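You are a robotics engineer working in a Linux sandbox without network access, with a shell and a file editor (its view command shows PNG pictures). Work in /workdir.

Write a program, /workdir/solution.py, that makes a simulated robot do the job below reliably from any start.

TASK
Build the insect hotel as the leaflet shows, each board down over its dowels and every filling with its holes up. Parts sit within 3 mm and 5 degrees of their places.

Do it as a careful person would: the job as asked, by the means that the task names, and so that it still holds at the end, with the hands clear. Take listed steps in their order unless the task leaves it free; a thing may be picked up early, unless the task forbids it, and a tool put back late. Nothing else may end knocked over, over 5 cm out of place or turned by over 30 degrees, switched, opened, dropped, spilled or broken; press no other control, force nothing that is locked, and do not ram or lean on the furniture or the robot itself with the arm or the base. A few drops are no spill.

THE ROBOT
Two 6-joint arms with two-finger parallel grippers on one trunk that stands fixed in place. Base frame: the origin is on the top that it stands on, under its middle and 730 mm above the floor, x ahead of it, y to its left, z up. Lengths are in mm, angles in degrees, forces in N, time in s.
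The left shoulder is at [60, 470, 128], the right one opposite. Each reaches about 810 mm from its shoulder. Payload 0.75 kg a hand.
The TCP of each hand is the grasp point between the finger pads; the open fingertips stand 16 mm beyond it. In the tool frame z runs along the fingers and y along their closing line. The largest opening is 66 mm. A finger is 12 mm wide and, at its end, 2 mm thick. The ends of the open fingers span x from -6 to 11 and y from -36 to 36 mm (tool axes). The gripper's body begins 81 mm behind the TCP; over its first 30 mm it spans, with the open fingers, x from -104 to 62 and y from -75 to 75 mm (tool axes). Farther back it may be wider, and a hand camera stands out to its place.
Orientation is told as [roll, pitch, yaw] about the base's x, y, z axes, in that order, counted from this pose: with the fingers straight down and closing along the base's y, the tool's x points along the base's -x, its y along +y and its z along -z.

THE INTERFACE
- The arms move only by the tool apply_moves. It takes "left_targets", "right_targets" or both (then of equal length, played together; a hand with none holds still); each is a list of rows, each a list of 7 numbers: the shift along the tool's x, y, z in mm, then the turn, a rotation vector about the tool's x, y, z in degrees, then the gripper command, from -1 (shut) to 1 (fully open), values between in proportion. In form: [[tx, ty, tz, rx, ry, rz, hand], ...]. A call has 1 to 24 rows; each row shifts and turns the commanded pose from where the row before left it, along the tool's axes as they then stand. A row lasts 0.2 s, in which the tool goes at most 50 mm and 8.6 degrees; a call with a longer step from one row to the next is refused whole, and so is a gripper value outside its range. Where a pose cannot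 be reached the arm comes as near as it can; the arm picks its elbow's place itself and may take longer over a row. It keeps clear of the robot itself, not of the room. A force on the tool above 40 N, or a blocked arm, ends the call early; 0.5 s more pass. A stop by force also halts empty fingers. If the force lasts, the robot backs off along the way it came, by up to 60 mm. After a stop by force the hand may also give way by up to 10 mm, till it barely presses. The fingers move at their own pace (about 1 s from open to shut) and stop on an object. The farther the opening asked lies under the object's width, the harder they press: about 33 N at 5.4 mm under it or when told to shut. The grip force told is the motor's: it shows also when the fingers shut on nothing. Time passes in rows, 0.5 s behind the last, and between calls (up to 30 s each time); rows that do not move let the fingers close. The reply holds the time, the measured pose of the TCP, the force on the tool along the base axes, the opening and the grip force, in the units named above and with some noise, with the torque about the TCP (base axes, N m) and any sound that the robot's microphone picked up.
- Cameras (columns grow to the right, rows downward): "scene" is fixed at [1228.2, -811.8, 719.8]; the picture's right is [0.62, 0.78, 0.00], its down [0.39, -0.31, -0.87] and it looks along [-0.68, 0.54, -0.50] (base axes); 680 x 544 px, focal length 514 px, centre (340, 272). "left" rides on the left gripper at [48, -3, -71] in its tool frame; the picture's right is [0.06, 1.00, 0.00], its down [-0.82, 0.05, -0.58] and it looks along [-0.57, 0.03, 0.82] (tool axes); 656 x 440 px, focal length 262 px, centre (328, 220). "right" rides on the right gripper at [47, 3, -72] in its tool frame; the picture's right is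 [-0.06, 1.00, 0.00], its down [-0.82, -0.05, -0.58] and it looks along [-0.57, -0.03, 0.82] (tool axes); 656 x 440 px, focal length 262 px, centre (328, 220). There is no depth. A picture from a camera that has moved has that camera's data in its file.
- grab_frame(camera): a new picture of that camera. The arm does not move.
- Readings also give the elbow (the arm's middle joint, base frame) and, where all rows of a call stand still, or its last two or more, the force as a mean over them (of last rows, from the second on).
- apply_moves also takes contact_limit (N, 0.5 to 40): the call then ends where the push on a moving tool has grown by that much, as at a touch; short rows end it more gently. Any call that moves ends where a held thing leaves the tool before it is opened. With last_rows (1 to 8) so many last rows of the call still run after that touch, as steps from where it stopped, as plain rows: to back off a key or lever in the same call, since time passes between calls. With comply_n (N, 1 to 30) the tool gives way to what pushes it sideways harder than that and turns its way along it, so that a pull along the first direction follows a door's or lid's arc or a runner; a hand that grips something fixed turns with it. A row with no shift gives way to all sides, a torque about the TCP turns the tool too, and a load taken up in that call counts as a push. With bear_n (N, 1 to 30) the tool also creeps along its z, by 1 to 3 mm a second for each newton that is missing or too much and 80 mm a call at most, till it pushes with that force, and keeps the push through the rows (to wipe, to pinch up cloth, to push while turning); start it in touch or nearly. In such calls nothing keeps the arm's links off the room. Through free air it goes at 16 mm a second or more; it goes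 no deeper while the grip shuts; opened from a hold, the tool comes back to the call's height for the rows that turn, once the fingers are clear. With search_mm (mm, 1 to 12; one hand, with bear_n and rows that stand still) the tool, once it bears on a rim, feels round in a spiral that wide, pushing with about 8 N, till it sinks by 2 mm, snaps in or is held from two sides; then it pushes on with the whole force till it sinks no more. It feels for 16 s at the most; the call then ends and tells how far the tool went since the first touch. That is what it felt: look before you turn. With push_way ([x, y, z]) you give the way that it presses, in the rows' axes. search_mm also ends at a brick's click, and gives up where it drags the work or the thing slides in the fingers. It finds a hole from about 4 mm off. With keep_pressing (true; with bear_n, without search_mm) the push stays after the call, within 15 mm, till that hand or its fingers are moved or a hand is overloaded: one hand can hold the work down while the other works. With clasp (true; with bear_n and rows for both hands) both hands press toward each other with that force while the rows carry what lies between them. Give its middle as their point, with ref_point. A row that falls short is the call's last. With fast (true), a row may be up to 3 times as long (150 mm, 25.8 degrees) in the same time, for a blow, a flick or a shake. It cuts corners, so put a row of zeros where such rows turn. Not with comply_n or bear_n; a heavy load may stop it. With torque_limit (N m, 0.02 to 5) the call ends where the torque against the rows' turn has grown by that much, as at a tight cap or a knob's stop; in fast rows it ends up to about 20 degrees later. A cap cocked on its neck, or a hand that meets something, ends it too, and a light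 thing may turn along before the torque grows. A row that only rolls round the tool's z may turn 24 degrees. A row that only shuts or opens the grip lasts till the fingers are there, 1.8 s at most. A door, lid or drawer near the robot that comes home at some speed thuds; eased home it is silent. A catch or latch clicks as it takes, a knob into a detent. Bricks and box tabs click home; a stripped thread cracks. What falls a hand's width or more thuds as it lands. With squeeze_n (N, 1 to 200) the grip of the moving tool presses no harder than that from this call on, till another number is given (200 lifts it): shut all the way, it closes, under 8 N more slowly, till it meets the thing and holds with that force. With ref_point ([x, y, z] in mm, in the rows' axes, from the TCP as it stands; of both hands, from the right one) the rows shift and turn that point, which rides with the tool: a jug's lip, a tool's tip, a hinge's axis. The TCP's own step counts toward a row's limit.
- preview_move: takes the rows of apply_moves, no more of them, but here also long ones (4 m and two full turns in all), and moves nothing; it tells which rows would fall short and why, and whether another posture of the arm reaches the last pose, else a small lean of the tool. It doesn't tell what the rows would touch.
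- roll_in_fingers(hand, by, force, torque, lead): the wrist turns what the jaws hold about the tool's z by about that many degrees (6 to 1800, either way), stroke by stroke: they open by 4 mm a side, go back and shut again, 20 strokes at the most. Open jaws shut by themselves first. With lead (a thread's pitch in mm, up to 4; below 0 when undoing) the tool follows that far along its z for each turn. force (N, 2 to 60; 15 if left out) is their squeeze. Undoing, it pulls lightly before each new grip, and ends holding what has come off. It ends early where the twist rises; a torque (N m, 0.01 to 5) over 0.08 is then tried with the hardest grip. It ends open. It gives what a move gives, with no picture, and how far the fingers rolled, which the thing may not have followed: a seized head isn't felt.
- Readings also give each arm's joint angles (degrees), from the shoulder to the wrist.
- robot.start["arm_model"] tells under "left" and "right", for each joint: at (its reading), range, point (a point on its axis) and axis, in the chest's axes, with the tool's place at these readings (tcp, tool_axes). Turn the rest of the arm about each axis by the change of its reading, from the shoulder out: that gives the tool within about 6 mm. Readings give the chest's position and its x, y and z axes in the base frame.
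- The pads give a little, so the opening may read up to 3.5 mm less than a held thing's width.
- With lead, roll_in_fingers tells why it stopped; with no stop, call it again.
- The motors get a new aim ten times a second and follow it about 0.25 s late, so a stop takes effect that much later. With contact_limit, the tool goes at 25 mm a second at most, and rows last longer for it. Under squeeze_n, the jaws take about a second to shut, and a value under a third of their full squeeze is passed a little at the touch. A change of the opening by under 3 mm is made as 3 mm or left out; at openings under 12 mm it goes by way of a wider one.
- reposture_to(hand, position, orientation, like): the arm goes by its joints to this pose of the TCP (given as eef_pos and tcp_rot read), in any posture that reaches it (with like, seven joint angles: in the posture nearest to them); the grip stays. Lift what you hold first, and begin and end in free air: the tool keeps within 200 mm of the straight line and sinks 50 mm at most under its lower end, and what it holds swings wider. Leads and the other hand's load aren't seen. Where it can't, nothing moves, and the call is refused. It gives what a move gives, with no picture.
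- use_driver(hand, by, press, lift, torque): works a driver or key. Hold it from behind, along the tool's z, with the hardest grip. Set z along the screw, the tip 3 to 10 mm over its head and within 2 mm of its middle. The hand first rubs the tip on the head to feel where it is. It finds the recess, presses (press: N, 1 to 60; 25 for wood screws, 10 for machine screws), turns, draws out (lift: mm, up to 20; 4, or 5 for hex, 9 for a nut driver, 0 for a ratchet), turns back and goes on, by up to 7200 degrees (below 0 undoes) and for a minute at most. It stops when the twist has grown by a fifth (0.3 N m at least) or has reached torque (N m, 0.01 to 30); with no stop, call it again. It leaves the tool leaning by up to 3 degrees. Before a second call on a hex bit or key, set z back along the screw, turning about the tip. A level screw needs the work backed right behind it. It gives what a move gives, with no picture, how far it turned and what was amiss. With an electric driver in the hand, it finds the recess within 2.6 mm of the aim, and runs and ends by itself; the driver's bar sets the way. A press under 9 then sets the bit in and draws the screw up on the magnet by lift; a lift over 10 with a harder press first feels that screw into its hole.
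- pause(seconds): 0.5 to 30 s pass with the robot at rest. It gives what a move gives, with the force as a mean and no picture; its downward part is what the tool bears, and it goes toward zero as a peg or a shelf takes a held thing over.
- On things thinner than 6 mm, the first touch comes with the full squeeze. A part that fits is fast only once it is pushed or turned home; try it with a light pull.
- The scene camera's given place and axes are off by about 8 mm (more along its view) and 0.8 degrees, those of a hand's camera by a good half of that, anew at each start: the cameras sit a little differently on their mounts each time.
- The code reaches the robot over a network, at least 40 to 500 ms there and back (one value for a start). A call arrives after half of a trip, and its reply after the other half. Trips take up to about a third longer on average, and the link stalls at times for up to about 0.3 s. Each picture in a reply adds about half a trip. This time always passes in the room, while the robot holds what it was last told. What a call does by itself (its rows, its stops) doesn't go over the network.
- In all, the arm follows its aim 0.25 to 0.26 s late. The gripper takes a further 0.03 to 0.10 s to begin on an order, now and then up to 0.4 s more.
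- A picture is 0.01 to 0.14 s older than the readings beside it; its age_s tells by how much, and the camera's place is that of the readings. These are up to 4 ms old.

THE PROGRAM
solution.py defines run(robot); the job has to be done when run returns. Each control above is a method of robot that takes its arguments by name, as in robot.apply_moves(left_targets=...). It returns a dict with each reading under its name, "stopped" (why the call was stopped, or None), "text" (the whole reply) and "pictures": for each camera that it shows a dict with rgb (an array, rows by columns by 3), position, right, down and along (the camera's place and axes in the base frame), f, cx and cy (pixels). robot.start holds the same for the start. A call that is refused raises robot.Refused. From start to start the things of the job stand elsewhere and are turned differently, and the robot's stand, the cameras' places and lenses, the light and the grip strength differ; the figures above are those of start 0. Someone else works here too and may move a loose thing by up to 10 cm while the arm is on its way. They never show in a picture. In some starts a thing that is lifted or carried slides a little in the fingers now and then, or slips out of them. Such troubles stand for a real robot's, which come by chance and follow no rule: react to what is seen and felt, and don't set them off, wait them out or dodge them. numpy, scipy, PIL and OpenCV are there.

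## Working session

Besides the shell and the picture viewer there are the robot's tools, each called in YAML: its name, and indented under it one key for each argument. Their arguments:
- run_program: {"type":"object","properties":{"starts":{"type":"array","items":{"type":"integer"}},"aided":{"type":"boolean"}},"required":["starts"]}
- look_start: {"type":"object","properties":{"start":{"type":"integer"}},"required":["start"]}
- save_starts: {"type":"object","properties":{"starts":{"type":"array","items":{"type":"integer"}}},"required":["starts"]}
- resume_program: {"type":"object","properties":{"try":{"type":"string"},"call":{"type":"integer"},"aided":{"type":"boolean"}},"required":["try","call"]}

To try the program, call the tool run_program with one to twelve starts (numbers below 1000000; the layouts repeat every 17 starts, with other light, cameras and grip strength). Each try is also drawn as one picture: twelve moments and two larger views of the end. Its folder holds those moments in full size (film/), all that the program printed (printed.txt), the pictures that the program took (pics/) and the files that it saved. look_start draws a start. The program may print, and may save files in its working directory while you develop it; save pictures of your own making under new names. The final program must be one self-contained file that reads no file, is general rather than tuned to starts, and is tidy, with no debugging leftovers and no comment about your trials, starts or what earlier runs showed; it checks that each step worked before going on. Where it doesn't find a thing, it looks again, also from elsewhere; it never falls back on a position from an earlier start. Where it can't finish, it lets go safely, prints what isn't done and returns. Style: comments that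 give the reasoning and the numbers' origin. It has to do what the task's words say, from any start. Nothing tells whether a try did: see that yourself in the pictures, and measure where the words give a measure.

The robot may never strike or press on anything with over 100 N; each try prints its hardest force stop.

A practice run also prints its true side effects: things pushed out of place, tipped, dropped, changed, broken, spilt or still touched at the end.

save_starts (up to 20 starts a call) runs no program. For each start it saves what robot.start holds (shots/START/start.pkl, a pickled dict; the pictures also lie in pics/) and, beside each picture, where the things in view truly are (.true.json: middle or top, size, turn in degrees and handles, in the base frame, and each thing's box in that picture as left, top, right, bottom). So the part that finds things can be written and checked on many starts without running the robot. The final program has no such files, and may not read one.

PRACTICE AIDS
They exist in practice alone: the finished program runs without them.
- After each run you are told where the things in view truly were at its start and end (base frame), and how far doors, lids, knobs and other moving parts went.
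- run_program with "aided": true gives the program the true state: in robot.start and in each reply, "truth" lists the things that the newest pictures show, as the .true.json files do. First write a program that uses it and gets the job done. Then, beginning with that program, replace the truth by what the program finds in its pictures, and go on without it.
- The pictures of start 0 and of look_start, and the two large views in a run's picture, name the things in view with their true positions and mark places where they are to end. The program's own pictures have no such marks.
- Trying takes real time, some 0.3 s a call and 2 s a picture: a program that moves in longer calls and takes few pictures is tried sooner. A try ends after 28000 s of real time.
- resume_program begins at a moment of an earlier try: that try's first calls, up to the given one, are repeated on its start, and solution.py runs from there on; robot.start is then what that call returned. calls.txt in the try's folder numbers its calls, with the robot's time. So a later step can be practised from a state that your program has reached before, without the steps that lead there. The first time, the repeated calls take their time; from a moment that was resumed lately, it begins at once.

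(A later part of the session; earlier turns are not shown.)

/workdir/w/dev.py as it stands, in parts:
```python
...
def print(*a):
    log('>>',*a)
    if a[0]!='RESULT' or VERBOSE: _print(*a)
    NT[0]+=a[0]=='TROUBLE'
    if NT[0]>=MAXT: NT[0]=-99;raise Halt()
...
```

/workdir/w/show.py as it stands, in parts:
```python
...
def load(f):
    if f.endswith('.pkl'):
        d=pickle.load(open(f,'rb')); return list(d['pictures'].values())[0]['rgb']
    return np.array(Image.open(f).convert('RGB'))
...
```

```bash
cd /workdir; sed -n 1,340p src/60_job.py
```

```text
# ---------------------------------------------------------------------------------------------
# The job
# ---------------------------------------------------------------------------------------------

class Job:
    def __init__(self, robot):
        self.robot = robot
        self.left, self.right = Arm(robot, 'left'), Arm(robot, 'right')
        self.arm = self.right       # the arm at work; the other one is parked
        self.hotel = self.leaflet = None
        self.mats, self.loose = [], []
        self.built = []             # the parts that are in place, posed in the hotel's frame
        self.todo = list(range(len(GOALS)))
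        self.lost = None            # where a part was last before it went missing
        self.leaflet_home = None    # set while the leaflet is pushed aside
        self.failures = 0           # of the step at hand

    def scene(self, *without):
        things = [self.hotel, self.leaflet, POST, *self.mats, *self.loose]
        return [thing for thing in things if thing and thing not in without]

    def middle(self):
        return place(self.hotel.T, MIDDLE)

    # --- Getting to know the bench ---

    def high(self, arm, heading, radius=400):
        """A pose above everything on the bench, with the upper arm upright."""
        return tool(SHOULDER[arm.side] * [1, 1, 0] + rot('Z', heading) @ (radius, 0, 315), heading, -4)

    def park(self, arm):
        T = self.high(arm, 15 if arm is self.left else -15, 330)
        if norm(arm.T[:3, 3] - T[:3, 3]) > 50:
            arm.travel(T, self.scene(), rest=0)

    def use(self, arm):
        self.park(self.left if arm is self.right else self.right)
        self.arm = arm

    def sight(self, arm, shot, guess=None):
        """The hotel as one picture shows it, in the form that calibrate takes."""
        view = arm.view(*shot)
        if guess is None:
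            fit = find_base(view, (450, 0))
        else:
            fit = refit(self.hotel, [view], self.scene(), (8, 8, 8, 2, 2, 2), (12, 8, 4, 2.5, 2))
        return (arm, shot[1], inv(view.T) @ fit.T, fit.info) if fit.share > 0.5 and fit.count > 100 else None

    def prepare(self):
        """Finds the back board, learns from it how arms and cameras truly stand, and maps the bench."""
        arms, shots, sightings = [self.right, self.left], [], []
        for arm in arms:
            arm.rise(max(1, 330 - arm.T[2, 3]))
            for aside in (0, -14, 14, -28, 28):
                arm.travel(self.high(arm, arm.heading((450, 0)) + aside), [POST])
                shots.append((arm, arm.snap()))
                arm.fingers = fit_fingers(shots[-1][1][0], MOUNT[arm.side], arm.opening)
                arm.mount = inv(arm.fingers.T)
                arm.balance = colour_cast(arm.view(*shots[-1][1]), (450, 0))
                sighting = self.sight(*shots[-1])
                if sighting:
                    sightings.append(sighting)
                    break
            else:
                raise Trouble('the back board is not to be seen')
            self.park(arm)
        self.hotel = Thing(BARE, calibrate(arms, sightings, arm.pose_at(sighting[1]) @ arm.mount @ sighting[2])[0], 'hotel')
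        picture = self.robot.grab_frame(camera='scene')['pictures']['scene']
        room = View(picture, camera_pose(picture))
        room.balance = colour_cast(room, self.middle())
        views = [arm.view(*shot) for arm, shot in shots]
        T, score = find_leaflet(views + [room], pose(self.middle() - 170 * X), 300, 90)
        self.leaflet = Thing(LEAFLET, T, 'leaflet')
        for arm in arms[::-1]:
            # Views that differ in distance, direction and wrist angles tell the joints' offsets apart.
            for distance, swing, tilt, spin in ((330, 40, 10, 0), (200, 50, 25, 0), (170, 0, 35, 25), (200, -50, 25, 0),
                                                (330, -40, 10, 0), (300, 0, 40, -25)):
                T = arm.vantage(self.middle(), distance, self.scene() + self.clutter(), swing, tilt, spin)
                if T is not None:
                    arm.travel(T, self.scene() + self.clutter())
                    shots.append((arm, arm.snap()))
                    sightings += filter(None, [self.sight(*shots[-1], self.hotel.T)])
            # In the mean of the pictures the fingers stand out against an even ground.
            pictures = [shot[0] for owner, shot in shots if owner is arm]
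            mean = dict(pictures[0], rgb=np.mean([picture['rgb'] for picture in pictures], 0))
            arm.fingers = fit_fingers(mean, MOUNT[arm.side], arm.opening)
            self.hotel.T, self.misfits = calibrate(arms, sightings, self.hotel.T)
            if arm is self.left:
                self.park(arm)
        views = [arm.view(*shot) for arm, shot in shots]
        self.places = spot_mats(views + [room], self.middle())
        self.leaflet.T = find_leaflet(views, T, *((60, 6) if score > 12 else (300, 90)))[0]

    def clutter(self):
        """Stands in for parts that have not been found yet: none is higher than this slab."""
        return [Thing(Shape([prism(rectangle(2000, 2000), 0, 70, 'bench', step=2000)]), flat(0, 0, 0))]

    def missing(self, kinds):
        counts = Counter(GOALS[n][0] for n in self.todo if GOALS[n][0] in kinds)
        return counts - Counter(part.kind for part in self.loose)

    def search(self, centre, kinds, mat=None):
        """Looks over the bench round a place, from ever more sides, till no part of these kinds is missing."""
        arm, views = min(self.left, self.right, key=lambda arm: norm(centre - SHOULDER[arm.side])), []
        self.use(arm)
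        looks = [(-60, 110, -15), (-60, -110, 15), (70, -100, -30), (70, 100, 30), (-130, 0, 0), (140, 0, 0),
                 (0, 190, 40), (0, -190, -40), (-20, 30, 70), (-20, -30, -70)]
        for count, (beyond, aside, swing) in enumerate(looks, 1):
            target = centre * [1, 1, 0] + rot('Z', arm.heading(centre)) @ (beyond, aside, 30)
            T = arm.vantage(target, 330 if count < 9 else 250, self.scene() + self.clutter(), swing)
            if T is not None:
                arm.travel(T, self.scene() + self.clutter())
                views.append(arm.look())
            if count < 4 or count % 2 or not views:
                continue
            if mat is not None and (found := find_mat(views, centre, mat)):
                self.mats.append(found)
                mat, centre = None, found.T[:3, 3]
            for part in [part for part in self.loose if norm(part.T[:3, 3] - centre) < 300]:
                reading = Reading(part.kind, part.T, views, self.scene(part))
                if reading.count > 25 and reading.share < 0.55:
                    self.loose.remove(part)
            stances = [stance for stance in STANCES if stance.upright or stance.kind not in BOARDS or count > 6]
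            for part in survey(views, self.missing(kinds), self.scene(), centre, 270, stances):
                if self.missing(kinds)[part.kind]:
                    self.loose.append(part)
            if not self.missing(kinds):
                break

    def explore(self):
        """Finds the parts on their mats."""
        self.search(self.places[0], BOARDS, RACK)
        self.search(self.places[1], SIZES.keys() - BOARDS.keys(), TRAY)
        self.places.append(self.middle())
        self.measure_bench()

    def measure_bench(self):
        """The two mats lie along the bench, which reaches at least as far as things and arms stand on it."""
        points = np.concatenate([place(thing.T, thing.shape.solids[0].points)[:, :2] for thing in self.scene()]
                                + [circle(100, 12, shoulder[:2]) for shoulder in SHOULDER.values()])
        axes = rot('Z', bearing(self.places[1] - self.places[0]))[:2, :2]
        self.bench = np.array(list(itertools.product(*np.sort(points @ axes, 0)[[0, -1]].T))) @ axes.T

    def find(self, kind):
        """Searches for a missing part: where it was last, where the parts stood, then all round."""
        ring = [centre + np.r_[way, 0] for centre in self.places[:2] for way in circle(220, 4)]
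        mats = self.places[:2] if kind in BOARDS else self.places[1::-1]
        for centre in ([] if self.lost is None else [self.lost]) + mats + [self.middle()] + ring:
            self.search(centre, SIZES)
            if any(part.kind == kind for part in self.loose):
                return
        raise Trouble(f'no {kind} is to be found')

    def locate(self, thing):
        """Finds the hotel or the leaflet anew."""
        centre = place(thing.T, thing.shape.solids[0].centre)
        for arm, distance, swing in itertools.product((self.arm, self.left, self.right), (300, 420), (0, 35, -35)):
            T = arm.vantage(centre, distance + 100 * (thing is self.leaflet), self.scene() + self.clutter(), swing)
            if T is None or self.arm.held:
                continue
            self.use(arm)
            arm.gap = WIDE
            arm.travel(T, self.scene() + self.clutter())
            if thing is self.leaflet:
                T, score = find_leaflet([arm.look()], thing.T, 130, 21)
                found = score > 12
            else:
                fit = hunt(thing, arm.look(), self.scene())
                T, found = fit.T, fit.share > 0.5 and fit.count > 40
            if found:
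                thing.T = T
                return
        raise Trouble(f'the {thing.kind} is not to be found')

    # --- Taking and putting down ---

    def review(self, arm, thing, neighbours):
        """Measures a thing, and if asked those next to it, from where the hand is now."""
        view = arm.look()
        if thing is self.leaflet:
            thing.T = find_leaflet([view], thing.T, 100, 6)[0]
            return
        lean = 0.7 if thing.kind not in SIZES or thing.kind in BOARDS else 2.5
        fit = refit(thing, [view], self.scene(), (4, 4, 3, lean, lean, 3))
        if fit.share < 0.45 or fit.count < 20:
            if thing in self.loose:
                self.loose.remove(thing)
                self.lost = thing.T[:3, 3]
            raise Trouble(f'the {thing.kind} is not where it was')
        thing.T = fit.T
        for other in self.loose if neighbours else ():
            if other is not thing and norm(other.T[:3, 3] - thing.T[:3, 3]) < 110:
                fit = Fit(other, [view], self.scene(), (4, 4, 3, 1, 1, 2))
                if fit.share > 0.6 and fit.count > 30:
                    other.T = fit.T

    def seize(self, arm, thing, grip, width):
        """Shuts the fingers on a thing, with the tool at this pose in the thing's frame."""
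        self.use(arm)
        arm.gap = open_for(width)
        top = max(place(thing.T, solid.points)[:, 2].max() for solid in thing.shape.solids)
        over = min(top - place(thing.T @ grip, TIP)[2], 35) + 8
        for height in (over + 65, over + 12):
            arm.travel(arm.above(thing.T @ grip, height), self.scene())
            self.review(arm, thing, height > over + 20)
            T = thing.T @ grip
            if not arm.reaches(T, 6) or arm.clearance(arm.joints_for(T), self.scene()) < -2.5:
                raise Trouble(f'the {thing.kind} needs another grip')
        arm.settle(arm.above(T, over), 1.2, 3)
        arm.slide(T, 8, tie=0.5)
        arm.settle(T, 1.5, 2)
        # Reeds in a card sleeve are not to be crushed.
        arm.grip(0, squeeze_n=18 if thing.kind == 'reeds' else 200)
        if not max(width - 4.5, 1.5) < arm.opening < width + 3:
            raise Trouble(f'the fingers missed the {thing.kind}')

    def take(self, arm, part, g, k):
        grips = GRIPS[part.kind]
        self.seize(arm, part, grips.T[g] @ SKEWED[k], grips.width[g])
        # The fingers centre and square the part; only the misses in their own plane remain.
        miss = offset(part.T @ grips.T[g] @ SKEWED[k], arm.T) * [1, 0, 1, 0, 1, 0]
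        self.loose.remove(part)
        arm.held = Thing(CLOSE_UP[part.kind], inv(nudged(grips.T[g], miss)), part.kind)
        arm.rise(90)

    def watch(self, arm, spread):
        """Measures how the held part lies in the fingers; gives the picture and the part as it shows there."""
        view = arm.look()
        part = Thing(arm.held.shape, arm.T @ arm.held.T, arm.held.kind)
        # It can slide and swing between the pads, but hardly move across them.
        normal = abs(arm.held.T[1, :3])
        fit = refit(part, [view], self.scene(), spread * np.r_[3 - 2 * normal, 1 + 3 * normal], (14, 8, 4, 2.5), 0.4)
        if fit.share < 0.4:
            raise Trouble(f'the {part.kind} does not show in the fingers as it should')
        part.T, arm.held.T = fit.T, inv(arm.T) @ fit.T
        return view, part

    def let_go(self, arm):
        arm.relax()
        arm.grip(min(WIDE, arm.opening + 10))
        arm.held = None

    def spots(self, arm, part):
        """Some free and level places within easy reach, at which a part can be put down."""
        things = [thing for thing in self.scene(part) if thing.kind != 'mat']
        floor, need = Floor(SHOULDER[arm.side], self.bench, things, -5), SIZES[part.kind].max() / 2 + 14
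        points = np.pad(floor.plan.xy, ((0, 0), (0, 0), (0, 1)), constant_values=MAT / 2)
        on_mat = np.zeros(floor.room.shape, np.uint8)
        for mat in self.mats:
            floor.paint(on_mat, place(mat.T, mat.shape.foot))
        level = np.maximum(floor.distance(on_mat), floor.distance(1 - on_mat)) > need
        points[..., 2] = MAT * on_mat
        worth = np.minimum(floor.room, need + 60) - 0.2 * abs(norm(points - SHOULDER[arm.side] * [1, 1, 0], axis=2) - 440)
        worth[~level | (floor.room < need + 10)] = -np.inf
        found = []
        while len(found) < 4 and np.isfinite(worth.max()):
            found.append(points[np.unravel_index(worth.argmax(), worth.shape)])
            worth[norm(points - found[-1], axis=2) < 90] = -np.inf
        return found

    def set_down(self, arm, T):
        """Puts the held part down on the bench at this pose."""
        arm.travel(arm.above(T @ inv(arm.held.T), 70), self.scene())
        self.watch(arm, 1)
        arm.slide(shifted(T, 12 * Z) @ inv(arm.held.T))
        arm.settle(shifted(T, 10 * Z) @ inv(arm.held.T), 1.5, 2)
        arm.sink(26, 4)
        part = Thing(SHAPES[arm.held.kind], shifted(T, [0, 0, (arm.T @ arm.held.T)[2, 3] - T[2, 3]]), arm.held.kind)
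        self.let_go(arm)
        self.loose.append(part)
        arm.rise(70)

    # --- Building ---

    def entry(self, kind, goal):
        """The small shift at which a part passes its neighbours with the most room, and how high they are."""
        edges = SHAPES[kind].edges[:, 0]
        rim = place(goal, np.r_[edges[edges[:, 2] < 1], SHAPES[kind].foot]) + 40 * Z
        near = [part for part in self.built if depth_in([part], rim).max() > -7]
        shifts = np.pad(Plan((0, 0), 4, 0.25).xy.reshape(-1, 1, 2), ((0, 0), (0, 0), (0, 1)))
        crowding = 0.03 * norm(shifts[:, 0], axis=1)
        for part in near:
            crowding += np.exp(depth_in([part], (rim + shifts).reshape(-1, 3)).reshape(len(shifts), -1).max(1) / 1.2)
        return shifts[crowding.argmin(), 0], max([SIZES[part.kind][2] for part in near], default=0)

    def track(self, view, hiding):
        """Places the hotel by a picture in which these things may hide some of it."""
        things = self.scene() + hiding
        fit = refit(self.hotel, [view], things, (2, 2, 1.5, 0.4, 0.4, 0.7))
        if fit.share < 0.6:
            fit = max(fit, hunt(self.hotel, view, things), key=lambda f: f.share * min(f.count, fit.count))
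        if fit.share < 0.45:
            raise Trouble('the hotel is not where it was')
        self.hotel.T = fit.T

    def aim(self, arm, spread=0.4):
        """Measures the held part and the hotel in one picture; gives the height of the part's foot over the floor."""
        view, part = self.watch(arm, spread)
        self.track(view, [part])
        return place(inv(self.hotel.T) @ part.T, part.shape.foot)[:, 2].max() - THICK

    def holding(self, arm, T, shift=0):
        """The tool pose that brings the held part to this pose in the hotel's frame."""
        return self.hotel.T @ shifted(T, shift * np.ones(3)) @ inv(arm.held.T)

    def peck(self, arm, T, top, bottom):
        """Lowers the held part upright. The arm scatters by about as much as the fit allows, so it may take some tries."""
        for attempt in range(12):
            feel = rot('Z', 137.5 * attempt) @ X * 0.12 * max(attempt - 2, 0)
            arm.slide(self.holding(arm, T, (top + 2) * Z))
            self.aim(arm)
            arm.settle(self.holding(arm, T, top * Z + feel), 0.4, 4)
            if arm.sink(top - bottom) and self.aim(arm) < bottom + 6:
                return
        raise Trouble(f'the {arm.held.kind} does not go in')

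    def lean_in(self, arm, goal):
        """Starts a filling in its cell, where it has half a millimetre to spare.

        It dips in with one corner, is drawn against the two walls there and rights itself as it goes down.
        That works best towards the robot, so that place is kept free till the last.
        """
        kind, cell = arm.held.kind, 33 * np.sign(goal[:3, 3]) * [1, 1, 0]
        shoulder = place(inv(self.hotel.T), SHOULDER[arm.side])
        free = [GOALS[n][1][:3, 3] for n in self.todo if GOALS[n][0] == kind and norm(GOALS[n][1][:3, 3] - cell) < 27]
        spot = min(free, key=lambda spot: norm(spot - shoulder))
        corner = np.sign(spot - cell + 0.001 * (shoulder - cell)) * [1, 1, 0]
        start = shifted(goal, spot - goal[:3, 3] + 0.5 * corner)

        def at(lift, lean, twist=0):
            T = twisted(start, np.r_[lift * Z - 2.5 * corner, lean * np.cross(Z, corner)], cell + 27 * corner + THICK * Z)
            return self.holding(arm, twisted(T, np.r_[0, 0, 0, 0, 0, twist]))

        for twist in (0, 0, 0.7, -0.7, 0, 1.2, -1.2, 0):
            arm.slide(at(61, 3.5, twist))
            self.aim(arm)
            arm.settle(at(57, 3.5, twist), 0.8, 3)
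            arm.sink(max((arm.T - at(51.5, 3.5))[2, 3], 1))
```

```bash
cd /workdir; sed -n 341,700p src/60_job.py
```

```text
            way = self.hotel.T[:3, :3] @ corner
            lead = arm.q - arm.joints_for(at(52, 3.5, twist)) + arm.veer(3.2 * way)
            # A little wriggling of the wrist finds the right turn. The hotel would slide at some 1.5 N.
            path = [arm.joints_for(at(52 - 1.2 * k, 3.5 - 0.3 * k, twist)) + lead + 1.5 * wriggle * np.eye(6)[5]
                    for k, wriggle in zip((0, 0, 0, *range(1, 11)), (0, 0, 0, 0, 1, 1, -1, -1, 1, 1, -1, -1, 0))]
            arm.follow(path, rest=2, tie=0, push=0.3 * way)
            if self.aim(arm) < 47:
                return
            arm.relax()
        raise Trouble(f'the {kind} does not go in')

    def insert(self, arm, goal):
        """Lowers the held part past its neighbours' rims, and a board then over its dowels."""
        kind = arm.held.kind
        arm.travel(arm.above(self.holding(arm, goal, 64 * Z), 22), self.scene())
        self.aim(arm, 1)
        if kind in BOARDS or kind == 'log':
            aside, rim = self.entry(kind, goal)
            if rim:
                self.peck(arm, shifted(goal, aside), rim + 3, 42)
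            if kind in BOARDS:
                self.peck(arm, goal, THICK + 3, 3)
        else:
            self.lean_in(arm, goal)
        lift = let_go_height(kind)
        while lift and arm.clearance(arm.joints_for(self.holding(arm, goal, (lift - 2) * Z)), [self.hotel], arm.opening + 10) > 0.5:
            lift -= 2
        # Bricks and reeds are pushed against their walls, to leave room for the next.
        corner = np.sign(goal[:3, 3] - 33 * np.sign(goal[:3, 3])) * [1, 1, 0] * (kind in ('brick', 'reeds'))
        if corner.any():
            arm.slide(self.holding(arm, goal, (lift + 12) * Z - corner), 6, tie=0)
        way = self.hotel.T[:3, :3] @ corner
        path = arm.line(arm.T, self.holding(arm, goal, (lift - 1.5) * Z), 6)
        arm.follow(path + arm.veer(1.5 * way), rest=2, tie=0, push=0.2 * way)
        self.let_go(arm)
        arm.rise(55)
        arm.gap = WIDE
        self.check(arm, Thing(SHAPES[kind], goal, kind))

    def measure(self, arm, part):
        """The pose in the hotel's frame at which a part sits. Its height is told by a look from either side."""
        views = []
        for swing in (55, -55):
            seen = Thing(part.shape, self.hotel.T @ part.T)
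            T = arm.vantage(place(seen.T, 50 * Z), 170, self.scene() + [seen], swing, 18)
            if T is not None:
                arm.travel(T, self.scene() + [seen])
                views.append(arm.look())
                self.track(views[-1], [seen])
                views[-1].T = inv(self.hotel.T) @ views[-1].T
        fit = refit(Thing(BUILT_IN[part.kind], part.T, part.kind), views, [Thing(self.hotel.shape, np.eye(4))],
                    (1.5, 1.5, 5, 1, 1, 1.5), doubt=0.4 * (part.kind in ROUND))
        if fit.share < 0.45:
            self.lost = self.middle()
            raise Trouble(f'the {part.kind} is not in its place')
        return fit.T

    def check(self, arm, part):
        """Sees that a part sits, presses it down where it stands proud, and counts it as built."""
        for push in (5, 12, 20, None):
            T = self.measure(arm, part)
            top = SHAPES[part.kind].foot * 0.6 + SIZES[part.kind][2] * Z
            proud = (place(T, top) - place(part.T, top))[:, 2]
            print('RESULT', part.kind, offset(part.T, T), proud.max())
            if proud.max() < 2:
                break
            if push is None or norm((T - part.T)[:2, 3]) > 6:
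                self.loose.append(Thing(part.shape, self.hotel.T @ T, part.kind))
                raise Trouble(f'the {part.kind} does not sit')
            self.press(arm, place(self.hotel.T @ T, top[proud > proud.max() - 1.5].mean(0)), push)
        if part.kind not in BOARDS:
            part.T = flat(*place(T, 40 * Z)[:2], bearing(T[:, 0]), THICK)
        self.built.append(part)
        self.todo.pop(0)
        self.hotel.shape = hotel_shape(self.built)

    def press(self, arm, point, force):
        """Pushes straight down on a point with the shut fingers."""
        poses = np.array([tool(point, arm.heading(point), tilt) for tilt in range(0, 50, 5)])
        T = poses[(arm.strain(poses) + arm.strain(shifted(poses, 30 * Z)) + np.arange(len(poses))).argmin()]
        arm.gap = 0
        arm.travel(shifted(T, 30 * Z), self.scene())
        arm.settle(shifted(T, 10 * Z), 1, 2)
        arm.slide(T, 5, tie=0, push=-force * Z, rest=4)
        arm.relax()
        arm.rise(50)
        arm.gap = WIDE

    # --- Dragging ---

    def drag(self, thing, path, handles):
        """Drags a thing along as much of a path as one grip allows; tells whether that was all of it."""
        holds, widths, costs = map(np.array, zip(*handles))
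        costs = costs + self.jitter(len(costs))
        options, best = [], (np.inf,)
        for arm in (self.left, self.right):
            strain = arm.strain(path[:, None] @ holds, -1)
            for h, length in enumerate(np.isfinite(strain).cumprod(0).sum(0)):
                if length > 1:
                    options.append((costs[h] + strain[:length, h].max() - 30 * length, length, h, arm))
        for cost, length, h, arm in sorted(options, key=lambda option: option[0])[:150]:
            for clear in range(length + 1) if cost < best[0] else ():
                if clear == length or arm.clearance(arm.joints_for(path[clear] @ holds[h]), self.scene(thing), 30) < 10:
                    if clear > 1:
                        best = min(best, (cost + 30 * (length - clear), clear, h, arm), key=lambda option: option[0])
                    break
        if len(best) == 1:
            raise Trouble(f'the {thing.kind} has no handle within reach')
        _, length, h, arm = best
        self.seize(arm, thing, holds[h], widths[h])
        hold, lead, opening = inv(thing.T) @ arm.T, np.zeros(6), arm.opening
        # The arm is soft, so it is led further by what it lags; it bears down a little, so as to lift nothing.
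        for first in [*range(1, length, 2), length - 1]:
            poses = [shifted(T, (thing.T - path[0])[2, 3] * Z - Z) @ hold for T in path[first:min(first + 2, length)]]
            arm.follow([arm.joints_for(twisted(T, lead)) for T in poses], tie=0)
            lag = twist_to(arm.T, poses[-1])
            lead = np.clip(lead + 0.6 * lag * [1, 1, 0, 0, 0, 1], -30, 30)
            # A thing that twists in the fingers changes their opening; it is then taken anew.
            if abs(arm.opening - opening) > 1.2 or norm(lag[:2]) > 25:
                length = 0
                break
        end = arm.T @ inv(hold)
        thing.T = flat(*end[:2, 3], bearing(end[:, 0]), thing.T[2, 3])
        self.let_go(arm)
        arm.rise(70)
        self.locate(thing)
        return length == len(path)

    def route(self, thing, bound, exact=None):
        """The path to the pose that costs least, the way there included; None if it does not pay to move.

        bound gives a least cost for many poses at once, and exact the true cost of one.
        """
        others = self.scene(thing)
        if thing is self.hotel and self.leaflet_home is not None:
            others.append(Thing(LEAFLET, self.leaflet_home))
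        outline, centre = (BASE_OUTLINE, MIDDLE) if thing is self.hotel else (np.array(FOOTPRINT), np.array([-95, 0, 0]))
        # Two round dowels carry little torque, so turning is left till there is a wall to hold.
        turning = 14 if self.built else 350
        poses, costs, before = Floor(place(thing.T, centre), self.bench, others, 45).routes(thing.T, outline, turning)
        ends = np.isfinite(costs)
        here = np.flatnonzero(ends & (before < 0))[0]
        totals = np.full(len(costs), np.inf)
        totals[ends] = costs[ends] + bound(poses[ends])
        best = (costs[here] + exact(poses[here]) if exact else totals[here]) - 120, here
        for _ in range(25):
            end = totals.argmin()
            if totals[end] >= best[0] - 30:
                break
            best = min(best, (costs[end] + exact(poses[end]) if exact else totals[end], end))
            totals[norm(place(poses[end], outline[0].tolist() + [0]) - poses[:, :3] @ np.r_[outline[0], 0, 1], axis=1)
                   + norm(poses[:, :3, 3] - poses[end, :3, 3], axis=1) < 45] = np.inf
        path = [best[1]]
        while before[path[-1]] >= 0:
            path.append(before[path[-1]])
        if len(path) == 1:
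            return None
        # The grid's steps are smoothed by a running mean.
        steps = np.c_[poses[path[::-1], :2] @ np.r_[centre, 1], np.unwrap(bearing(poses[path[::-1], :, 0].T), period=360)]
        steps[1:-1] = (steps[:-2] + steps[1:-1] + steps[2:]) / 3
        return np.array([flat(*step, thing.T[2, 3]) @ pose(-centre) for step in steps])

    def hotel_route(self, arm):
        """Where to drag the hotel so that this arm can put in as many as may be of the next parts."""
        numbers = [n for n in self.todo if (n < len(WALLS)) == (self.todo[0] < len(WALLS))]
        shoulder = SHOULDER[arm.side] * [1, 1, 0]

        def total(costs):
            stuck = np.maximum.accumulate(np.isinf(costs))
            return np.where(stuck, 250, 4 * costs).sum(0) + 5000 * stuck[0]

        def farther(poses):
            """A drag ends up to 12 mm short."""
            poses = poses.copy()
            poses[..., :3, 3] += 12 * unit(poses[..., :3, 3] - shoulder)
            return poses

        def bound(poses):
            # Only the distance from the shoulder and the turn against that direction matter.
            away = poses[:, :3, 3] - shoulder
            polar = np.c_[norm(away, axis=1) / 8, wrap(bearing(poses[:, :, 0].T) - bearing(away.T)) / 7.5].round()
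            _, first, index = np.unique(polar, axis=0, return_index=True, return_inverse=True)
            costs = []
            for n in numbers:
                kind, goal = GOALS[n]
                fit = fitting_grips(n)
                strain = put_strain(arm, kind, farther(poses[first])[:, None] @ goal @ GRIPS[kind].T[fit])
                costs.append((strain + GRIPS[kind].cost[fit]).min(1))
            return total(np.array(costs))[index.ravel()]

        def exact(T):
            T, things = farther(T), self.scene(self.hotel)
            return total(np.array([(put_costs(arm, n, T, things) + GRIPS[GOALS[n][0]].cost).min() for n in numbers]))

        return self.route(self.hotel, bound, exact)

    def bring_hotel(self):
        path = self.hotel_route(self.worker())
        return path is None or self.drag(self.hotel, path, hotel_handles(self.built))

    def leaflet_route(self):
        """Where to push the leaflet if it stands in the way of the left upper arm, which lies low when it reaches far."""
        shoulder = SHOULDER['left'][:2]
        ways = unit([point[:2] - shoulder for point in [self.places[2]] + [part.T[:3, 3] for part in self.loose]])
        arm = np.concatenate([shoulder + reach * ways for reach in range(100, 341, 40)])
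        edge = np.array([np.r_[y * Y + 300 * LEAN, 1] for y in range(-210, 211, 35)])

        def room(poses):
            return KDTree(arm).query(np.swapaxes(poses[..., :2, :] @ edge.T, -1, -2))[0].min(-1)

        if room(self.leaflet.T) < 60:
            return self.route(self.leaflet, lambda poses: 30 * np.maximum(95 - room(poses), 0))
        return None

    def clear_leaflet(self):
        path = self.leaflet_route()
        if path is not None:
            self.leaflet_home = self.leaflet.T if self.leaflet_home is None else self.leaflet_home
            self.drag(self.leaflet, path, leaflet_handles())
        return path is None

    def return_leaflet(self):
        def astray(poses):
            corners = np.c_[FOOTPRINT, np.zeros(4), np.ones(4)].T
            return norm((poses - self.leaflet_home)[..., :2, :] @ corners, axis=-2).max(-1)

        if self.leaflet_home is None or astray(self.leaflet.T) < 28:
            self.leaflet_home = None
            return True
        path = self.route(self.leaflet, lambda poses: 30 * astray(poses))
        if path is None:
            raise Trouble('the way back is barred for the leaflet')
        self.drag(self.leaflet, path, leaflet_handles())
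        return False

    # --- The steps ---

    def jitter(self, count):
        """After a failure the costs are shaken, so that the next try goes another way."""
        return np.random.default_rng(self.failures).uniform(0, 8 * self.failures, count)

    def worker(self):
        """The boards stand on the robot's right, the fillings on its left."""
        return self.right if len(self.built) < len(WALLS) else self.left

    def next_move(self, arm):
        n = self.todo[0]
        kind, goal = GOALS[n]
        at_goal = put_costs(arm, n, self.hotel.T, self.scene(self.hotel))
        at_goal += self.jitter(len(at_goal))
        parts = [part for part in self.loose if part.kind == kind]
        # One that is stuck in the hotel has to come out before another goes in.
        stuck = [part for part in parts if depth_in([self.hotel], [part.T[:3, 3] * [1, 1, 0] + 6 * Z])[0] > 0]
        moves = [Planner(arm, part, self.hotel.T @ goal, at_goal, self.spots(arm, part), self.scene(part)).first_move()
                 for part in stuck or parts]
        return min(filter(None, moves), key=lambda move: move.cost, default=None)

    def advance(self):
        """Makes one move towards the next goal; tells whether its part is built in."""
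        kind, arm = GOALS[self.todo[0]][0], self.worker()
        if kind not in BOARDS:
            # Of like fillings the farthest comes first.
            like = [n for n in self.todo if GOALS[n][0] == kind]
            self.todo[:len(like)] = sorted(like, key=lambda n: -norm((self.hotel.T @ GOALS[n][1])[:3, 3] - SHOULDER[arm.side]))
        if not any(part.kind == kind for part in self.loose):
            self.find(kind)
        move = self.next_move(arm)
        if not move:
            self.bring_hotel()
            move = self.next_move(arm)
        if not move:
            raise Trouble(f'the {kind} cannot be brought to its place')
        self.take(arm, move.part, move.grip, move.skew)
        if move.last:
            self.insert(arm, inv(self.hotel.T) @ move.T)
        else:
            self.set_down(arm, move.T)
        return move.last

    def lay_aside(self, arm):
        """Puts the held part down at a free spot, upright if that can be done."""
        rests = [flat(*spot[:2], yaw, spot[2]) @ rest for spot in self.spots(arm, arm.held) for stance in STANCES
                 if stance.kind == arm.held.kind for rest in stance.rests for yaw in range(0, 360, 15)]
        holds = np.reshape(rests, (-1, 4, 4)) @ inv(arm.held.T)
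        costs = arm.strain(holds, -3) + 100 * (1 - np.reshape(rests, (-1, 4, 4))[:, 2, 2])
        for n in np.argsort(costs)[:np.isfinite(costs).sum()]:
            if arm.clearance(arm.joints_for(holds[n]), self.scene()) > 5:
                return self.set_down(arm, rests[n])
        raise Trouble('there is nowhere to put the part down')

    def recover(self):
        """Gets the hand free and empty, and looks where the hotel is."""
        arm = self.arm
        if arm.held and arm.opening < abs(arm.held.T[1, :3]) @ SIZES[arm.held.kind] / 2:
            arm.held, self.lost = None, arm.T[:3, 3]
        if not arm.held and arm.gap == 0:
            self.let_go(arm)
        arm.rise(max(190 - arm.T[2, 3], 1))
        if arm.held:
            self.lay_aside(arm)
        arm.gap = WIDE
        self.locate(self.hotel)

    def persist(self, step):
        """Repeats a step till it tells that it is done; after trouble, from a clean state."""
        self.failures, trouble = 0, None
        for _ in range(14):
            try:
                if trouble:
                    self.recover()
                trouble = None
                if step():
                    return
            except Trouble as error:
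                print('TROUBLE', len(self.built), error)
                self.failures, trouble = self.failures + 1, error
        raise trouble or Trouble('the step does not come to an end')

    def build(self):
        while len(self.built) < len(GOALS):
            if len(self.built) == len(WALLS):
                self.persist(self.clear_leaflet)
            if len(self.built) in (0, 1, len(WALLS)):
                self.persist(self.bring_hotel)
            self.persist(self.advance)
```

```bash
cd /workdir; cat w/dev.py; echo ------; cat w/e5.py; echo ------; cat w/mk.sh; echo ------; cat w/lib.py; echo -----; cat w/b0.py; echo ----; cat w/ed.py
```

```text
# ===== dev harness =====
import pickle,sys,types,os,time
np.set_printoptions(suppress=True,precision=1,linewidth=190)
_m=types.ModuleType(__name__);_m.__dict__.update(globals());sys.modules[__name__]=_m
LOG=None
def log(*a):
    global LOG
    if LOG is None: LOG=open('log.txt','w',buffering=1)
    _print(f'[{Spy.n} {Spy.t:.0f}s]',*a,file=LOG)
_print=print
NT=[0]
def print(*a):
    log('>>',*a)
    if a[0]!='RESULT' or VERBOSE: _print(*a)
    NT[0]+=a[0]=='TROUBLE'
    if NT[0]>=MAXT: NT[0]=-99;raise Halt()
class Halt(Exception): pass
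VERBOSE=False
class Spy:
    n=0;t=0;last=None
    def __init__(s,r): s.r=r;s.start=r.start;s.Refused=r.Refused
    def __getattr__(s,name):
        def f(**k):
            Spy.last=r=getattr(s.r,name)(**k);Spy.n+=1;Spy.t=r.get('clock',Spy.t)
            extra=[l for l in r['text'].split('\n') if not l.startswith(('left_','right_','clock','chest','taken')) and 'joints allow' not in l]
            if r.get('stopped') or extra: log('TEXT',r.get('stopped'),extra)
            return r
        return f
    def __reduce__(s): return (int,())
_m.Spy=Spy
def overlay(v,things,others=()):
    im=np.clip(v.rgb,0,255).astype('u1').copy()
    for t in things:
        P,uv,ac,ch=v.marks(t,[o for o in [*things,*others] if o is not t])
        if len(P):
            d,ok=v.seek(uv,ac,ch,2,0.4*(t.kind in ROUND))
            for u,g in zip(uv,ok&(abs(d)<1)): cv2.circle(im,tuple((u*16).round().astype(int)),12,(0,255,0) if g else (255,0,255),-1,cv2.LINE_AA,4)
    return im
_refit=refit;_k=[0]
def refit(thing,views,others,spread,*a,**k):
    f=_refit(thing,views,others,spread,*a,**k);_k[0]+=1;name=f'{Spy.n:04d}_{_k[0]%10}'
    log('fit',name,thing.kind,offset(thing.T,f.T),f.count,round(f.share,2))
    os.makedirs('ov',exist_ok=True);cv2.imwrite(f'ov/{name}.jpg',overlay(views[-1],[Thing(thing.shape,f.T,thing.kind)],[o for o in others if o is not thing])[...,::-1])
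    return f
_follow=Arm.follow
def follow(s,path,*a,**k):
    r=_follow(s,path,*a,**k);log(s.side[0],sys._getframe(1).f_code.co_name,len(path),s.T[:3,3].round(),'err',twist_to(s.pose_at(path[-1]),s.T),'dq',(100*(s.q-path[-1])).round().astype(int),'F',s.force,'op',s.opening,r or '');return r
Arm.follow=follow
SHOTS=[]
_view=Arm.view
def _snap(s,_o=Arm.snap):
    r=_o(s);SHOTS.append((Spy.n,s.side,r[1].copy(),r[2],s.pose_at(r[1]),s.mount.copy(),s.balance.copy()));pickle.dump(SHOTS,open('shots.pk','wb'));return r
Arm.snap=_snap
_sink=Arm.sink
def sink(s,depth,*a):
    T=s.T;r=_sink(s,depth,*a);log(s.side[0],'sink',round(depth,1),r,twist_to(T,s.T),'F',s.force);return r
Arm.sink=sink
_grip=Arm.grip
def grip(s,gap,**k): _grip(s,gap,**k);log(s.side[0],'grip',round(gap,1),s.opening)
Arm.grip=grip
_persist=Job.persist
def persist(s,step):
    log('STEP',step.__name__,len(s.built));_persist(s,step);save(s)
    if len(s.built)>=globals().get('UPTO',99): raise Trouble('UPTO')
Job.persist=persist
_take=Job.take
def take(s,arm,part,g,k):
    G=GRIPS[part.kind];log('TAKE',part.kind,part.T[:3,3],part.T[:3,2],'grip',g,place(G.T[g],TIP),'way',(part.T@G.T[g])[:3,2],'skew',SKEWS[k],'fam',G.family[g]);_take(s,arm,part,g,k)
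Job.take=take
_aim=Job.aim
def aim(s,arm,*a):
    r=_aim(s,arm,*a);kind,goal=GOALS[s.todo[0]];P=inv(s.hotel.T)@arm.T@arm.held.T
    log('AIM foot',P[:3,3]-goal[:3,3],'up',np.degrees(P[:2,2]),'yaw',round(wrap(bearing(P[:,0])-bearing(goal[:,0]),90),1),'max',round(r,1));return r
Job.aim=aim
def save(job):
    pickle.dump(job,open(f'ck{Spy.n:04d}.pk','wb'));log('CHECKPOINT',Spy.n)
def start(robot):
    spy=Spy(robot);_m.__dict__.update(globals());sys.modules[__name__]=_m
    if robot.start.get('clock',9)<0.1 and len(robot.start.get('pictures',{}))==3: return Job(spy),True
    job=pickle.load(open(RESUME,'rb'));job.robot=job.left.robot=job.right.robot=spy;Spy.n=int(RESUME[-7:-3])
    if not hasattr(job,'todo'): job.todo=list(range(len(job.built),18))
    return job,False
------
def run(robot):
    job,new=start(robot)
    try:
        if new:
            job.prepare();job.explore();save(job);print(len(job.loose),dict(job.missing(SIZES)),len(job.mats))
        job.build();job.persist(job.return_leaflet);job.park(job.left);job.park(job.right)
    except (Trouble,Halt) as e: print('END',e)
------
#!/bin/bash
# mk.sh experiment.py [checkpoint] [upto]
cd /workdir; cat src/*.py w/dev.py $1 > solution.py; echo "RESUME='/workdir/$2';UPTO=${3:-99};MAXT=${4:-2}" >> solution.py; python3 -m py_compile solution.py && echo ok
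------
import sys,pickle,glob,time; sys.path.insert(0,'/workdir/w')
for f in sorted(glob.glob('/workdir/src/*.py')): exec(compile(open(f).read(),f,'exec'))
import show
np.set_printoptions(suppress=True,precision=2,linewidth=170)
def overlay(v,things,others=(),gam=1.0):
    im=np.clip(255*(v.rgb/255)**gam,0,255).astype('u1').copy();im[v.hidden>0]//=2
    for t in things:
        P,uv,ac,ch=v.marks(t,[o for o in [*things,*others] if o is not t])
        if len(P):
            d,ok=v.seek(uv,ac,ch,2)
            for u,g in zip(uv,ok&(abs(d)<1)): cv2.circle(im,tuple((u*16).round().astype(int)),12,(0,255,0) if g else (255,0,255),-1,cv2.LINE_AA,4)
    return im
import json,os
from PIL import Image
class Spy: pass
def loadck(p):
    import types
    class U(pickle.Unpickler):
        def find_class(s,m,n):
            return globals()[n] if n in globals() and not m.startswith(('numpy','scipy','builtins')) else super().find_class(m,n)
    return U(open(p,'rb')).load()
def runviews(d,job=None):
    S=pickle.load(open(d+'/shots.pk','rb'));P=sorted(f for f in glob.glob(d+'/pics/*.png') if 'scene' not in f and '/000_' not in f)[-len(S):]
    out={}
    for (n,side,q,op,T,mount,bal),f in zip(S,P):
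        j=json.load(open(f[:-3]+'json'));pic=dict(rgb=np.array(Image.open(f).convert('RGB')),f=j.get('f',261.7),cx=328,cy=220)
        if job: a=getattr(job,side);T=a.pose_at(q);mount=a.mount;bal=a.balance
        v=View(pic,T@mount,bal)
        for hull in FINGER_HULLS:
            for p in both_fingers(hull,op): v.hide(place(T,p))
        v.side=side;v.tool=T;v.opening=op;out[n]=v
    return out
def truth(s):
    L=json.load(open(f'/workdir/shots/{s%17}/pics/000_scene.true.json'));return L if isinstance(L,list) else L['things']
BW={'side':2,'cross':2,'divider':2,'ceiling':1,'long roof':1,'short roof':1};FW=dict(block=2,brick=2,reeds=4,log=1)
def tell(found,s):
    L=truth(s)
    for t in found:
        c=place(t.T,SIZES[t.kind][2]/2*Z);m=min(L,key=lambda l:norm(l['centre']-c));d=c-m['centre']
        print(f"  {t.kind:10s}",c.round(),'tilt',round(np.degrees(np.arccos(t.T[2,2]))),np.round(t.score,2),(m['name'],d.round().tolist(),m['tilt']) if norm(d)<30 else '-')
LAY=[0,1,2,3,4,6,7,8,9,10,11,12,13,14,15,16]
def rundir(s): return f"/workdir/runs/{'014' if s<9 else '015'}_start{s}"
def layout(s): return loadck(sorted(glob.glob(rundir(s)+'/ck*.pk'))[-1])
def topdown(job,extra=(),sc=0.36):
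    im=np.full((int(900*sc),int(1150*sc),3),235,'u1');px=lambda p:(np.c_[575-p[:,1],800-p[:,0]]*sc).round().astype('i4')
    col=lambda t:tuple(int(c) for c in (lambda g:(np.exp(g+t[0]),np.exp(g),np.exp(g-t[1])))(t[2]/0.3))
    for t in [*job.mats,job.leaflet,POST,job.hotel,*job.loose]:
        if t:
          for so in t.shape.solids: h=cv2.convexHull(px(place(t.T,so.points)));cv2.fillConvexPoly(im,h,col(so.tints[np.argmax(so.planes[:,2])]));cv2.polylines(im,[h],True,(0,0,0))
    for P,c in extra: cv2.polylines(im,[px(np.array(P))],True,c)
    for sh in SHOULDER.values(): cv2.circle(im,tuple(px(sh[None])[0]),int(100*sc),(0,0,0));cv2.circle(im,tuple(px(sh[None])[0]),int(575*sc),(150,150,255))
    return im
-----
# collects held-part sequences from runs -> /tmp/held.pk  (run, n, kind, held prior in tool, hotel T, ck, contact-before flag)
exec(open('/workdir/w/lib.py').read())
import re
def collect(d,first=None):
    cks=sorted(glob.glob(d+'/ck*.pk'));ck=first;V=runviews(d);seqs=[];cur=None;L=open(d+'/log.txt').read().split('\n')
    for i,l in enumerate(L):
        if 'CHECKPOINT' in l: ck=f"{d}/ck{int(l.split()[-1]):04d}.pk";job=None
        if m:=re.search(r'TAKE ([a-z ]+) \[.*grip (\d+)',l): cur=dict(d=d,ck=ck,kind=m[1],g=int(m[2]),ns=[],ok=True);seqs.append(cur)
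        if cur and cur['ok'] and 'AIM' in l:
            cur['ns'].append(int(l[1:l.index(' ')]))
        if cur and ('False' in l or 'TROUBLE' in l or 'lean_in' in l): cur['ok']=False
    out=[]
    for s in seqs:
        if len(s['ns'])<2: continue
        job=loadck(s['ck']);kind=s['kind'];job.hotel.shape=hotel_shape(job.built);job.leaflet.shape=LEAFLET
        scene=[t for t in job.scene() if t.kind not in SIZES]
        H=inv(GRIPS[kind].T[s['g']]);rows=[]
        for n in s['ns']:
            v=V[n];part=Thing(CLOSE_UP[kind],v.tool@H,kind);normal=abs(H[1,:3])
            job.hotel.T=refit(job.hotel,[v],scene+[part],(2,2,1.5,.4,.4,.7)).T
            f=refit(part,[v],scene,(1 if not rows else .4)*np.r_[3-2*normal,1+3*normal],(14,8,4,2.5),.4);H=inv(v.tool)@f.T
            rows.append((n,H,job.hotel.T.copy(),f.count))
        out.append(dict(s,rows=rows));print(d,kind,s['ns'],flush=True)
    return out
if __name__=='__main__':
    out=[]
    for d in sys.argv[2:]: out+=collect(d)
    pickle.dump(out,open(sys.argv[1],'wb'))
----
def sub(f,a,b):
    f='/workdir/src/'+{'J':'60_job','P':'55_plan','M':'50_move','F':'40_find','V':'30_vision','K':'35_parts','A':'20_arm','G':'10_geom'}.get(f,f)+'.py'
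    s=open(f).read();assert s.count(a)==1,(f,s.count(a),a);open(f,'w').write(s.replace(a,b))
def between(f,a,b,new):
    f='/workdir/src/'+{'J':'60_job','P':'55_plan','M':'50_move','F':'40_find','V':'30_vision','K':'35_parts','A':'20_arm','G':'10_geom'}.get(f,f)+'.py'
    s=open(f).read();assert s.count(a)==1,(f,s.count(a),a);i=s.index(a);j=s.index(b,i+1) if b else len(s);open(f,'w').write(s[:i]+new+s[j:])
```

```bash
cd /workdir; grep -n -E "^\[(3[0-9][0-9]|40[0-9]) " runs/026_start0/log.txt | grep -E "STEP|TAKE|AIM|RESULT|TROUBLE|sink|fit" | cut -c1-170 | head -120
```

```text
339:[305 535s] fit 0305_5 divider [-1.   0.4 -0.7  0.4  1.   0.2] 40 0.88
340:[305 535s] fit 0305_6 hotel [ 0.1  0.3 -0.1  0.2  0.1 -0. ] 359 0.79
341:[305 535s] AIM foot [-2.   2.2 85.3] up [-0.   0.4] yaw 0.4 max 85.5
343:[307 537s] fit 0307_7 divider [-0.1 -0.1  0.3 -0.  -0.1 -0.1] 46 0.85
344:[307 537s] fit 0307_8 hotel [-0.  -0.4 -0.  -0.1  0.   0.1] 293 0.8
345:[307 537s] AIM foot [ 2.  -0.6 56.9] up [-0.6 -0. ] yaw -0.2 max 57.0
350:[314 549s] r sink 16.0 True [ -0.1  -0.2 -15.1  -0.1  -0.   -0.2] F [1.  0.7 3.4]
351:[315 549s] fit 0315_9 divider [-0.8 -0.1  0.6 -0.1  0.2 -0.1] 39 0.72
352:[315 549s] fit 0315_0 hotel [-0.3  0.2 -0.   0.   0.1  0.1] 282 0.67
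353:[315 549s] AIM foot [-0.2 -0.8 44.2] up [-0.2  0.2] yaw -0.4 max 44.3
355:[317 551s] fit 0317_1 divider [-0.1 -0.   0.   0.2  0.2 -0.3] 26 0.92
356:[317 551s] fit 0317_2 hotel [ 0.2 -0.2 -0.2 -0.  -0.1 -0.1] 281 0.53
357:[317 551s] AIM foot [ 0.4  0.3 17.4] up [0.4 0.2] yaw -0.1 max 17.5
359:[320 558s] r sink 12.0 True [  0.2  -0.3 -12.8  -0.3   0.3  -0.2] F [-2.3 -1.4  2.7]
360:[321 558s] fit 0321_3 divider [-0.4  0.1 -0.2 -0.1 -0.7  0.1] 13 0.92
361:[321 558s] fit 0321_4 hotel [0.2 0.5 0.2 0.1 0.2 0.4] 266 0.41
362:[321 558s] >> TROUBLE 4 the hotel is not where it was
365:[324 567s] fit 0324_5 divider [ 1.4 -0.1 -1.1 -0.1  0.8  0. ] 57 0.96
368:[331 578s] r sink 26 False [  1.5   1.  -11.   -0.1  -0.4   0.2] F [-1.9 -0.2 10. ]
372:[336 585s] TAKE divider [ 605.  -470.    -1.1] [0. 0. 1.] grip 81 [ 0.  0. 40.] way [ 0.3  0.  -1. ] skew 0 fam 9
374:[338 593s] fit 0338_6 divider [ 0.6 -0.9 -0.6 -1.4  0.2 -0.4] 92 0.54
376:[340 595s] fit 0340_7 divider [-1.5  2.1 -0.7  2.   0.3 -0.6] 76 0.47
384:[348 611s] fit 0348_8 divider [ 0.5  0.3  2.6  0.5 -0.3  0.1] 43 0.86
385:[348 611s] fit 0348_9 hotel [ 0.8  0.3 -0.1  0.4 -0.   0. ] 326 0.86
386:[348 611s] AIM foot [ 5.1 -0.1 79.8] up [-1.7 -0.7] yaw 0.1 max 80.3
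388:[350 613s] fit 0350_0 divider [-1.2 -0.1 -0.3 -0.1  1.1 -0.2] 53 0.75
389:[350 613s] fit 0350_1 hotel [-0.4 -0.8 -0.7 -0.2 -0.1 -0. ] 320 0.72
390:[350 613s] AIM foot [-0.3 -1.3 55.2] up [0.3 1.3] yaw -0.3 max 55.8
394:[355 622s] r sink 16.0 False [ 1.1  0.8 -4.5  0.4 -0.4 -0.2] F [-1.1  2.8 10.7]
396:[357 623s] fit 0357_2 divider [ 1.8  0.   0.9 -0.2 -0.8  0.2] 47 0.68
397:[357 623s] fit 0357_3 hotel [-0.1  0.3  0.3 -0.   0.  -0. ] 312 0.8
398:[357 623s] AIM foot [-0.9  0.3 65. ] up [-0.  -0.5] yaw 0.2 max 65.2
403:[363 634s] r sink 16.0 False [ 2.1  0.3 -5.3  0.2 -0.7 -0.3] F [ 0.9  2.1 11.7]
405:[365 636s] fit 0365_4 divider [ 2.3 -0.2  0.  -0.2 -4.2 -0.2] 53 0.81
406:[365 636s] fit 0365_5 hotel [0.1 0.3 0.3 0.1 0.1 0. ] 317 0.77
407:[365 636s] AIM foot [-1.4  1.7 63.7] up [-0.2 -3.8] yaw -0.0 max 65.5
411:[370 644s] r sink 16.0 False [ 1.7  0.3 -4.6  0.4 -0.5 -0.2] F [ 0.5  1.3 11.6]
413:[372 646s] fit 0372_6 divider [-0.9 -0.1  1.1 -0.1  0.8 -0.3] 58 0.67
414:[372 646s] fit 0372_7 hotel [ 0.2 -0.3 -0.1 -0.1 -0.  -0. ] 382 0.76
415:[372 646s] AIM foot [-0.8 -3.  63.4] up [-0.   1.1] yaw -0.1 max 63.9
420:[378 657s] r sink 16.0 False [ 0.8  0.5 -5.6  0.1 -0.4 -0.3] F [-0.2  1.8 12.1]
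422:[380 658s] fit 0380_8 divider [ 4.5 -0.2  0.  -0.3 -6.4 -0.2] 61 0.85
423:[380 658s] fit 0380_9 hotel [-0.2 -0.  -0.1  0.   0.  -0. ] 374 0.75
424:[380 658s] AIM foot [-0.2  3.4 60.5] up [-0.3 -5.9] yaw 0.0 max 63.2
427:[385 666s] r sink 16.0 True [ -0.8   0.3 -11.8   0.3  -0.   -0.3] F [-2.2  1.3 11.1]
428:[386 666s] fit 0386_0 divider [-0.9  0.1 -1.5  0.1 -2.  -0.3] 52 0.37
429:[386 666s] >> TROUBLE 4 the divider does not show in the fingers as it should
432:[389 673s] fit 0389_1 divider [  9.   -0.5   2.5  -0.6 -14.7  -0.1] 63 0.94
435:[394 682s] r sink 26 False [-0.3  0.4 -6.6 -0.1 -0.1 -0.1] F [ 1.5 -0.6  7.9]
439:[399 690s] TAKE divider [ 480.  -470.     0.3] [0. 0. 1.] grip 84 [ 0.  0. 40.] way [ 0.3  0.  -0.9] skew 0 fam 12
441:[401 697s] fit 0401_2 divider [ 0.3  0.  -1.2 -0.  -0.2 -0.2] 54 0.72
443:[403 699s] fit 0403_3 divider [-4.9  2.7 -3.2  2.5  0.2 -0.2] 76 0.49
```

```bash
cd /workdir; cat w/show.py; ls runs/026_start0/ov | grep -E "^0(321|340|357|365|372|380|386|403)"; python3 - <<'E'
import pickle
for f in ('/tmp/h0.pk','/tmp/h2.pk'):
    for s in pickle.load(open(f,'rb')): print(s['kind'],s['g'],s['ns'],[r[3] for r in s['rows']])
E
```

```text
import sys,pickle,numpy as np,cv2
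from PIL import Image
def load(f):
    if f.endswith('.pkl'):
        d=pickle.load(open(f,'rb')); return list(d['pictures'].values())[0]['rgb']
    return np.array(Image.open(f).convert('RGB'))
def tile(ims,cols=2,sc=1.0,out='w/v.png',labels=None):
    ims=[cv2.resize(i,None,fx=sc,fy=sc,interpolation=cv2.INTER_CUBIC if sc>=1 else cv2.INTER_AREA) for i in ims]
    h=max(i.shape[0] for i in ims);w=max(i.shape[1] for i in ims)
    rows=(len(ims)+cols-1)//cols
    o=np.zeros((rows*h,cols*w,3),np.uint8)
    for k,i in enumerate(ims):
        i=i.copy()
        if labels: cv2.putText(i,str(labels[k]),(4,16),0,0.5,(255,255,0),1)
        o[k//cols*h:k//cols*h+i.shape[0],k%cols*w:k%cols*w+i.shape[1]]=i
    Image.fromarray(o).save(out)
if __name__=='__main__':
    cols=int(sys.argv[1]);sc=float(sys.argv[2]);F=sys.argv[3:]
    tile([load(f) for f in F],cols,sc,labels=[f.split('/')[-1] for f in F])
0321_3.jpg
0321_4.jpg
0340_7.jpg
0357_2.jpg
0357_3.jpg
0365_4.jpg
0365_5.jpg
0372_6.jpg
0372_7.jpg
0380_8.jpg
0380_9.jpg
0386_0.jpg
0403_3.jpg
side 99 [90, 92] [104, 97]
side 78 [183, 185, 192] [113, 117, 115]
cross 84 [211, 213, 221, 223] [102, 103, 116, 100]
cross 78 [267, 269, 277, 279, 286] [104, 99, 82, 60, 50]
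divider 84 [305, 307, 315, 317] [41, 63, 50, 29]
divider 81 [348, 350] [69, 80]
divider 84 [411, 413, 420, 422, 429] [66, 70, 59, 45, 35]
divider 93 [449, 451, 459, 461, 468] [50, 49, 48, 21, 14]
ceiling 87 [487, 489, 497, 499] [121, 117, 98, 121]
long roof 93 [550, 552] [97, 104]
short roof 75 [604, 606, 616, 618, 625] [111, 109, 108, 108, 108]
block 358 [646, 648] [178, 177]
block 356 [672, 674] [178, 167]
brick 343 [696, 698] [143, 139]
brick 347 [743, 745] [140, 142]
reeds 1962 [777, 779] [57, 52]
reeds 1962 [803, 805] [56, 51]
reeds 1880 [828, 830] [46, 44]
reeds 1880 [853, 855] [54, 48]
log 1720 [879, 881] [67, 67]
side 84 [59, 61, 68] [107, 107, 106]
side 84 [110, 112, 119] [109, 108, 108]
cross 75 [151, 153, 161, 163, 170] [101, 98, 92, 75, 67]
cross 84 [196, 198, 206, 208, 215] [98, 97, 84, 66, 52]
divider 84 [234, 236, 244, 246] [36, 35, 33, 25]
divider 84 [279, 281, 287, 289, 296] [36, 40, 39, 46, 47]
ceiling 84 [314, 316, 323, 325] [115, 115, 115, 115]
long roof 84 [358, 360, 368, 370, 377] [111, 111, 111, 111, 111]
short roof 75 [395, 397, 407, 409] [108, 108, 105, 105]
block 360 [483, 485] [165, 165]
block 367 [513, 515] [100, 100]
brick 342 [539, 541] [143, 143]
brick 346 [568, 570] [80, 69]
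reeds 1962 [641, 643] [52, 52]
reeds 1800 [667, 669] [51, 42]
reeds 1557 [704, 706] [39, 41]
reeds 1881 [740, 742] [48, 42]
log 1882 [767, 769, 779] [69, 69, 59]
```

```bash
cd /workdir; R=runs/026_start0/ov; python3 w/show.py 2 1.0 $R/0321_4.jpg $R/0340_7.jpg $R/0357_2.jpg $R/0372_6.jpg $R/0380_8.jpg $R/0386_0.jpg
```

```text
(no output)
```

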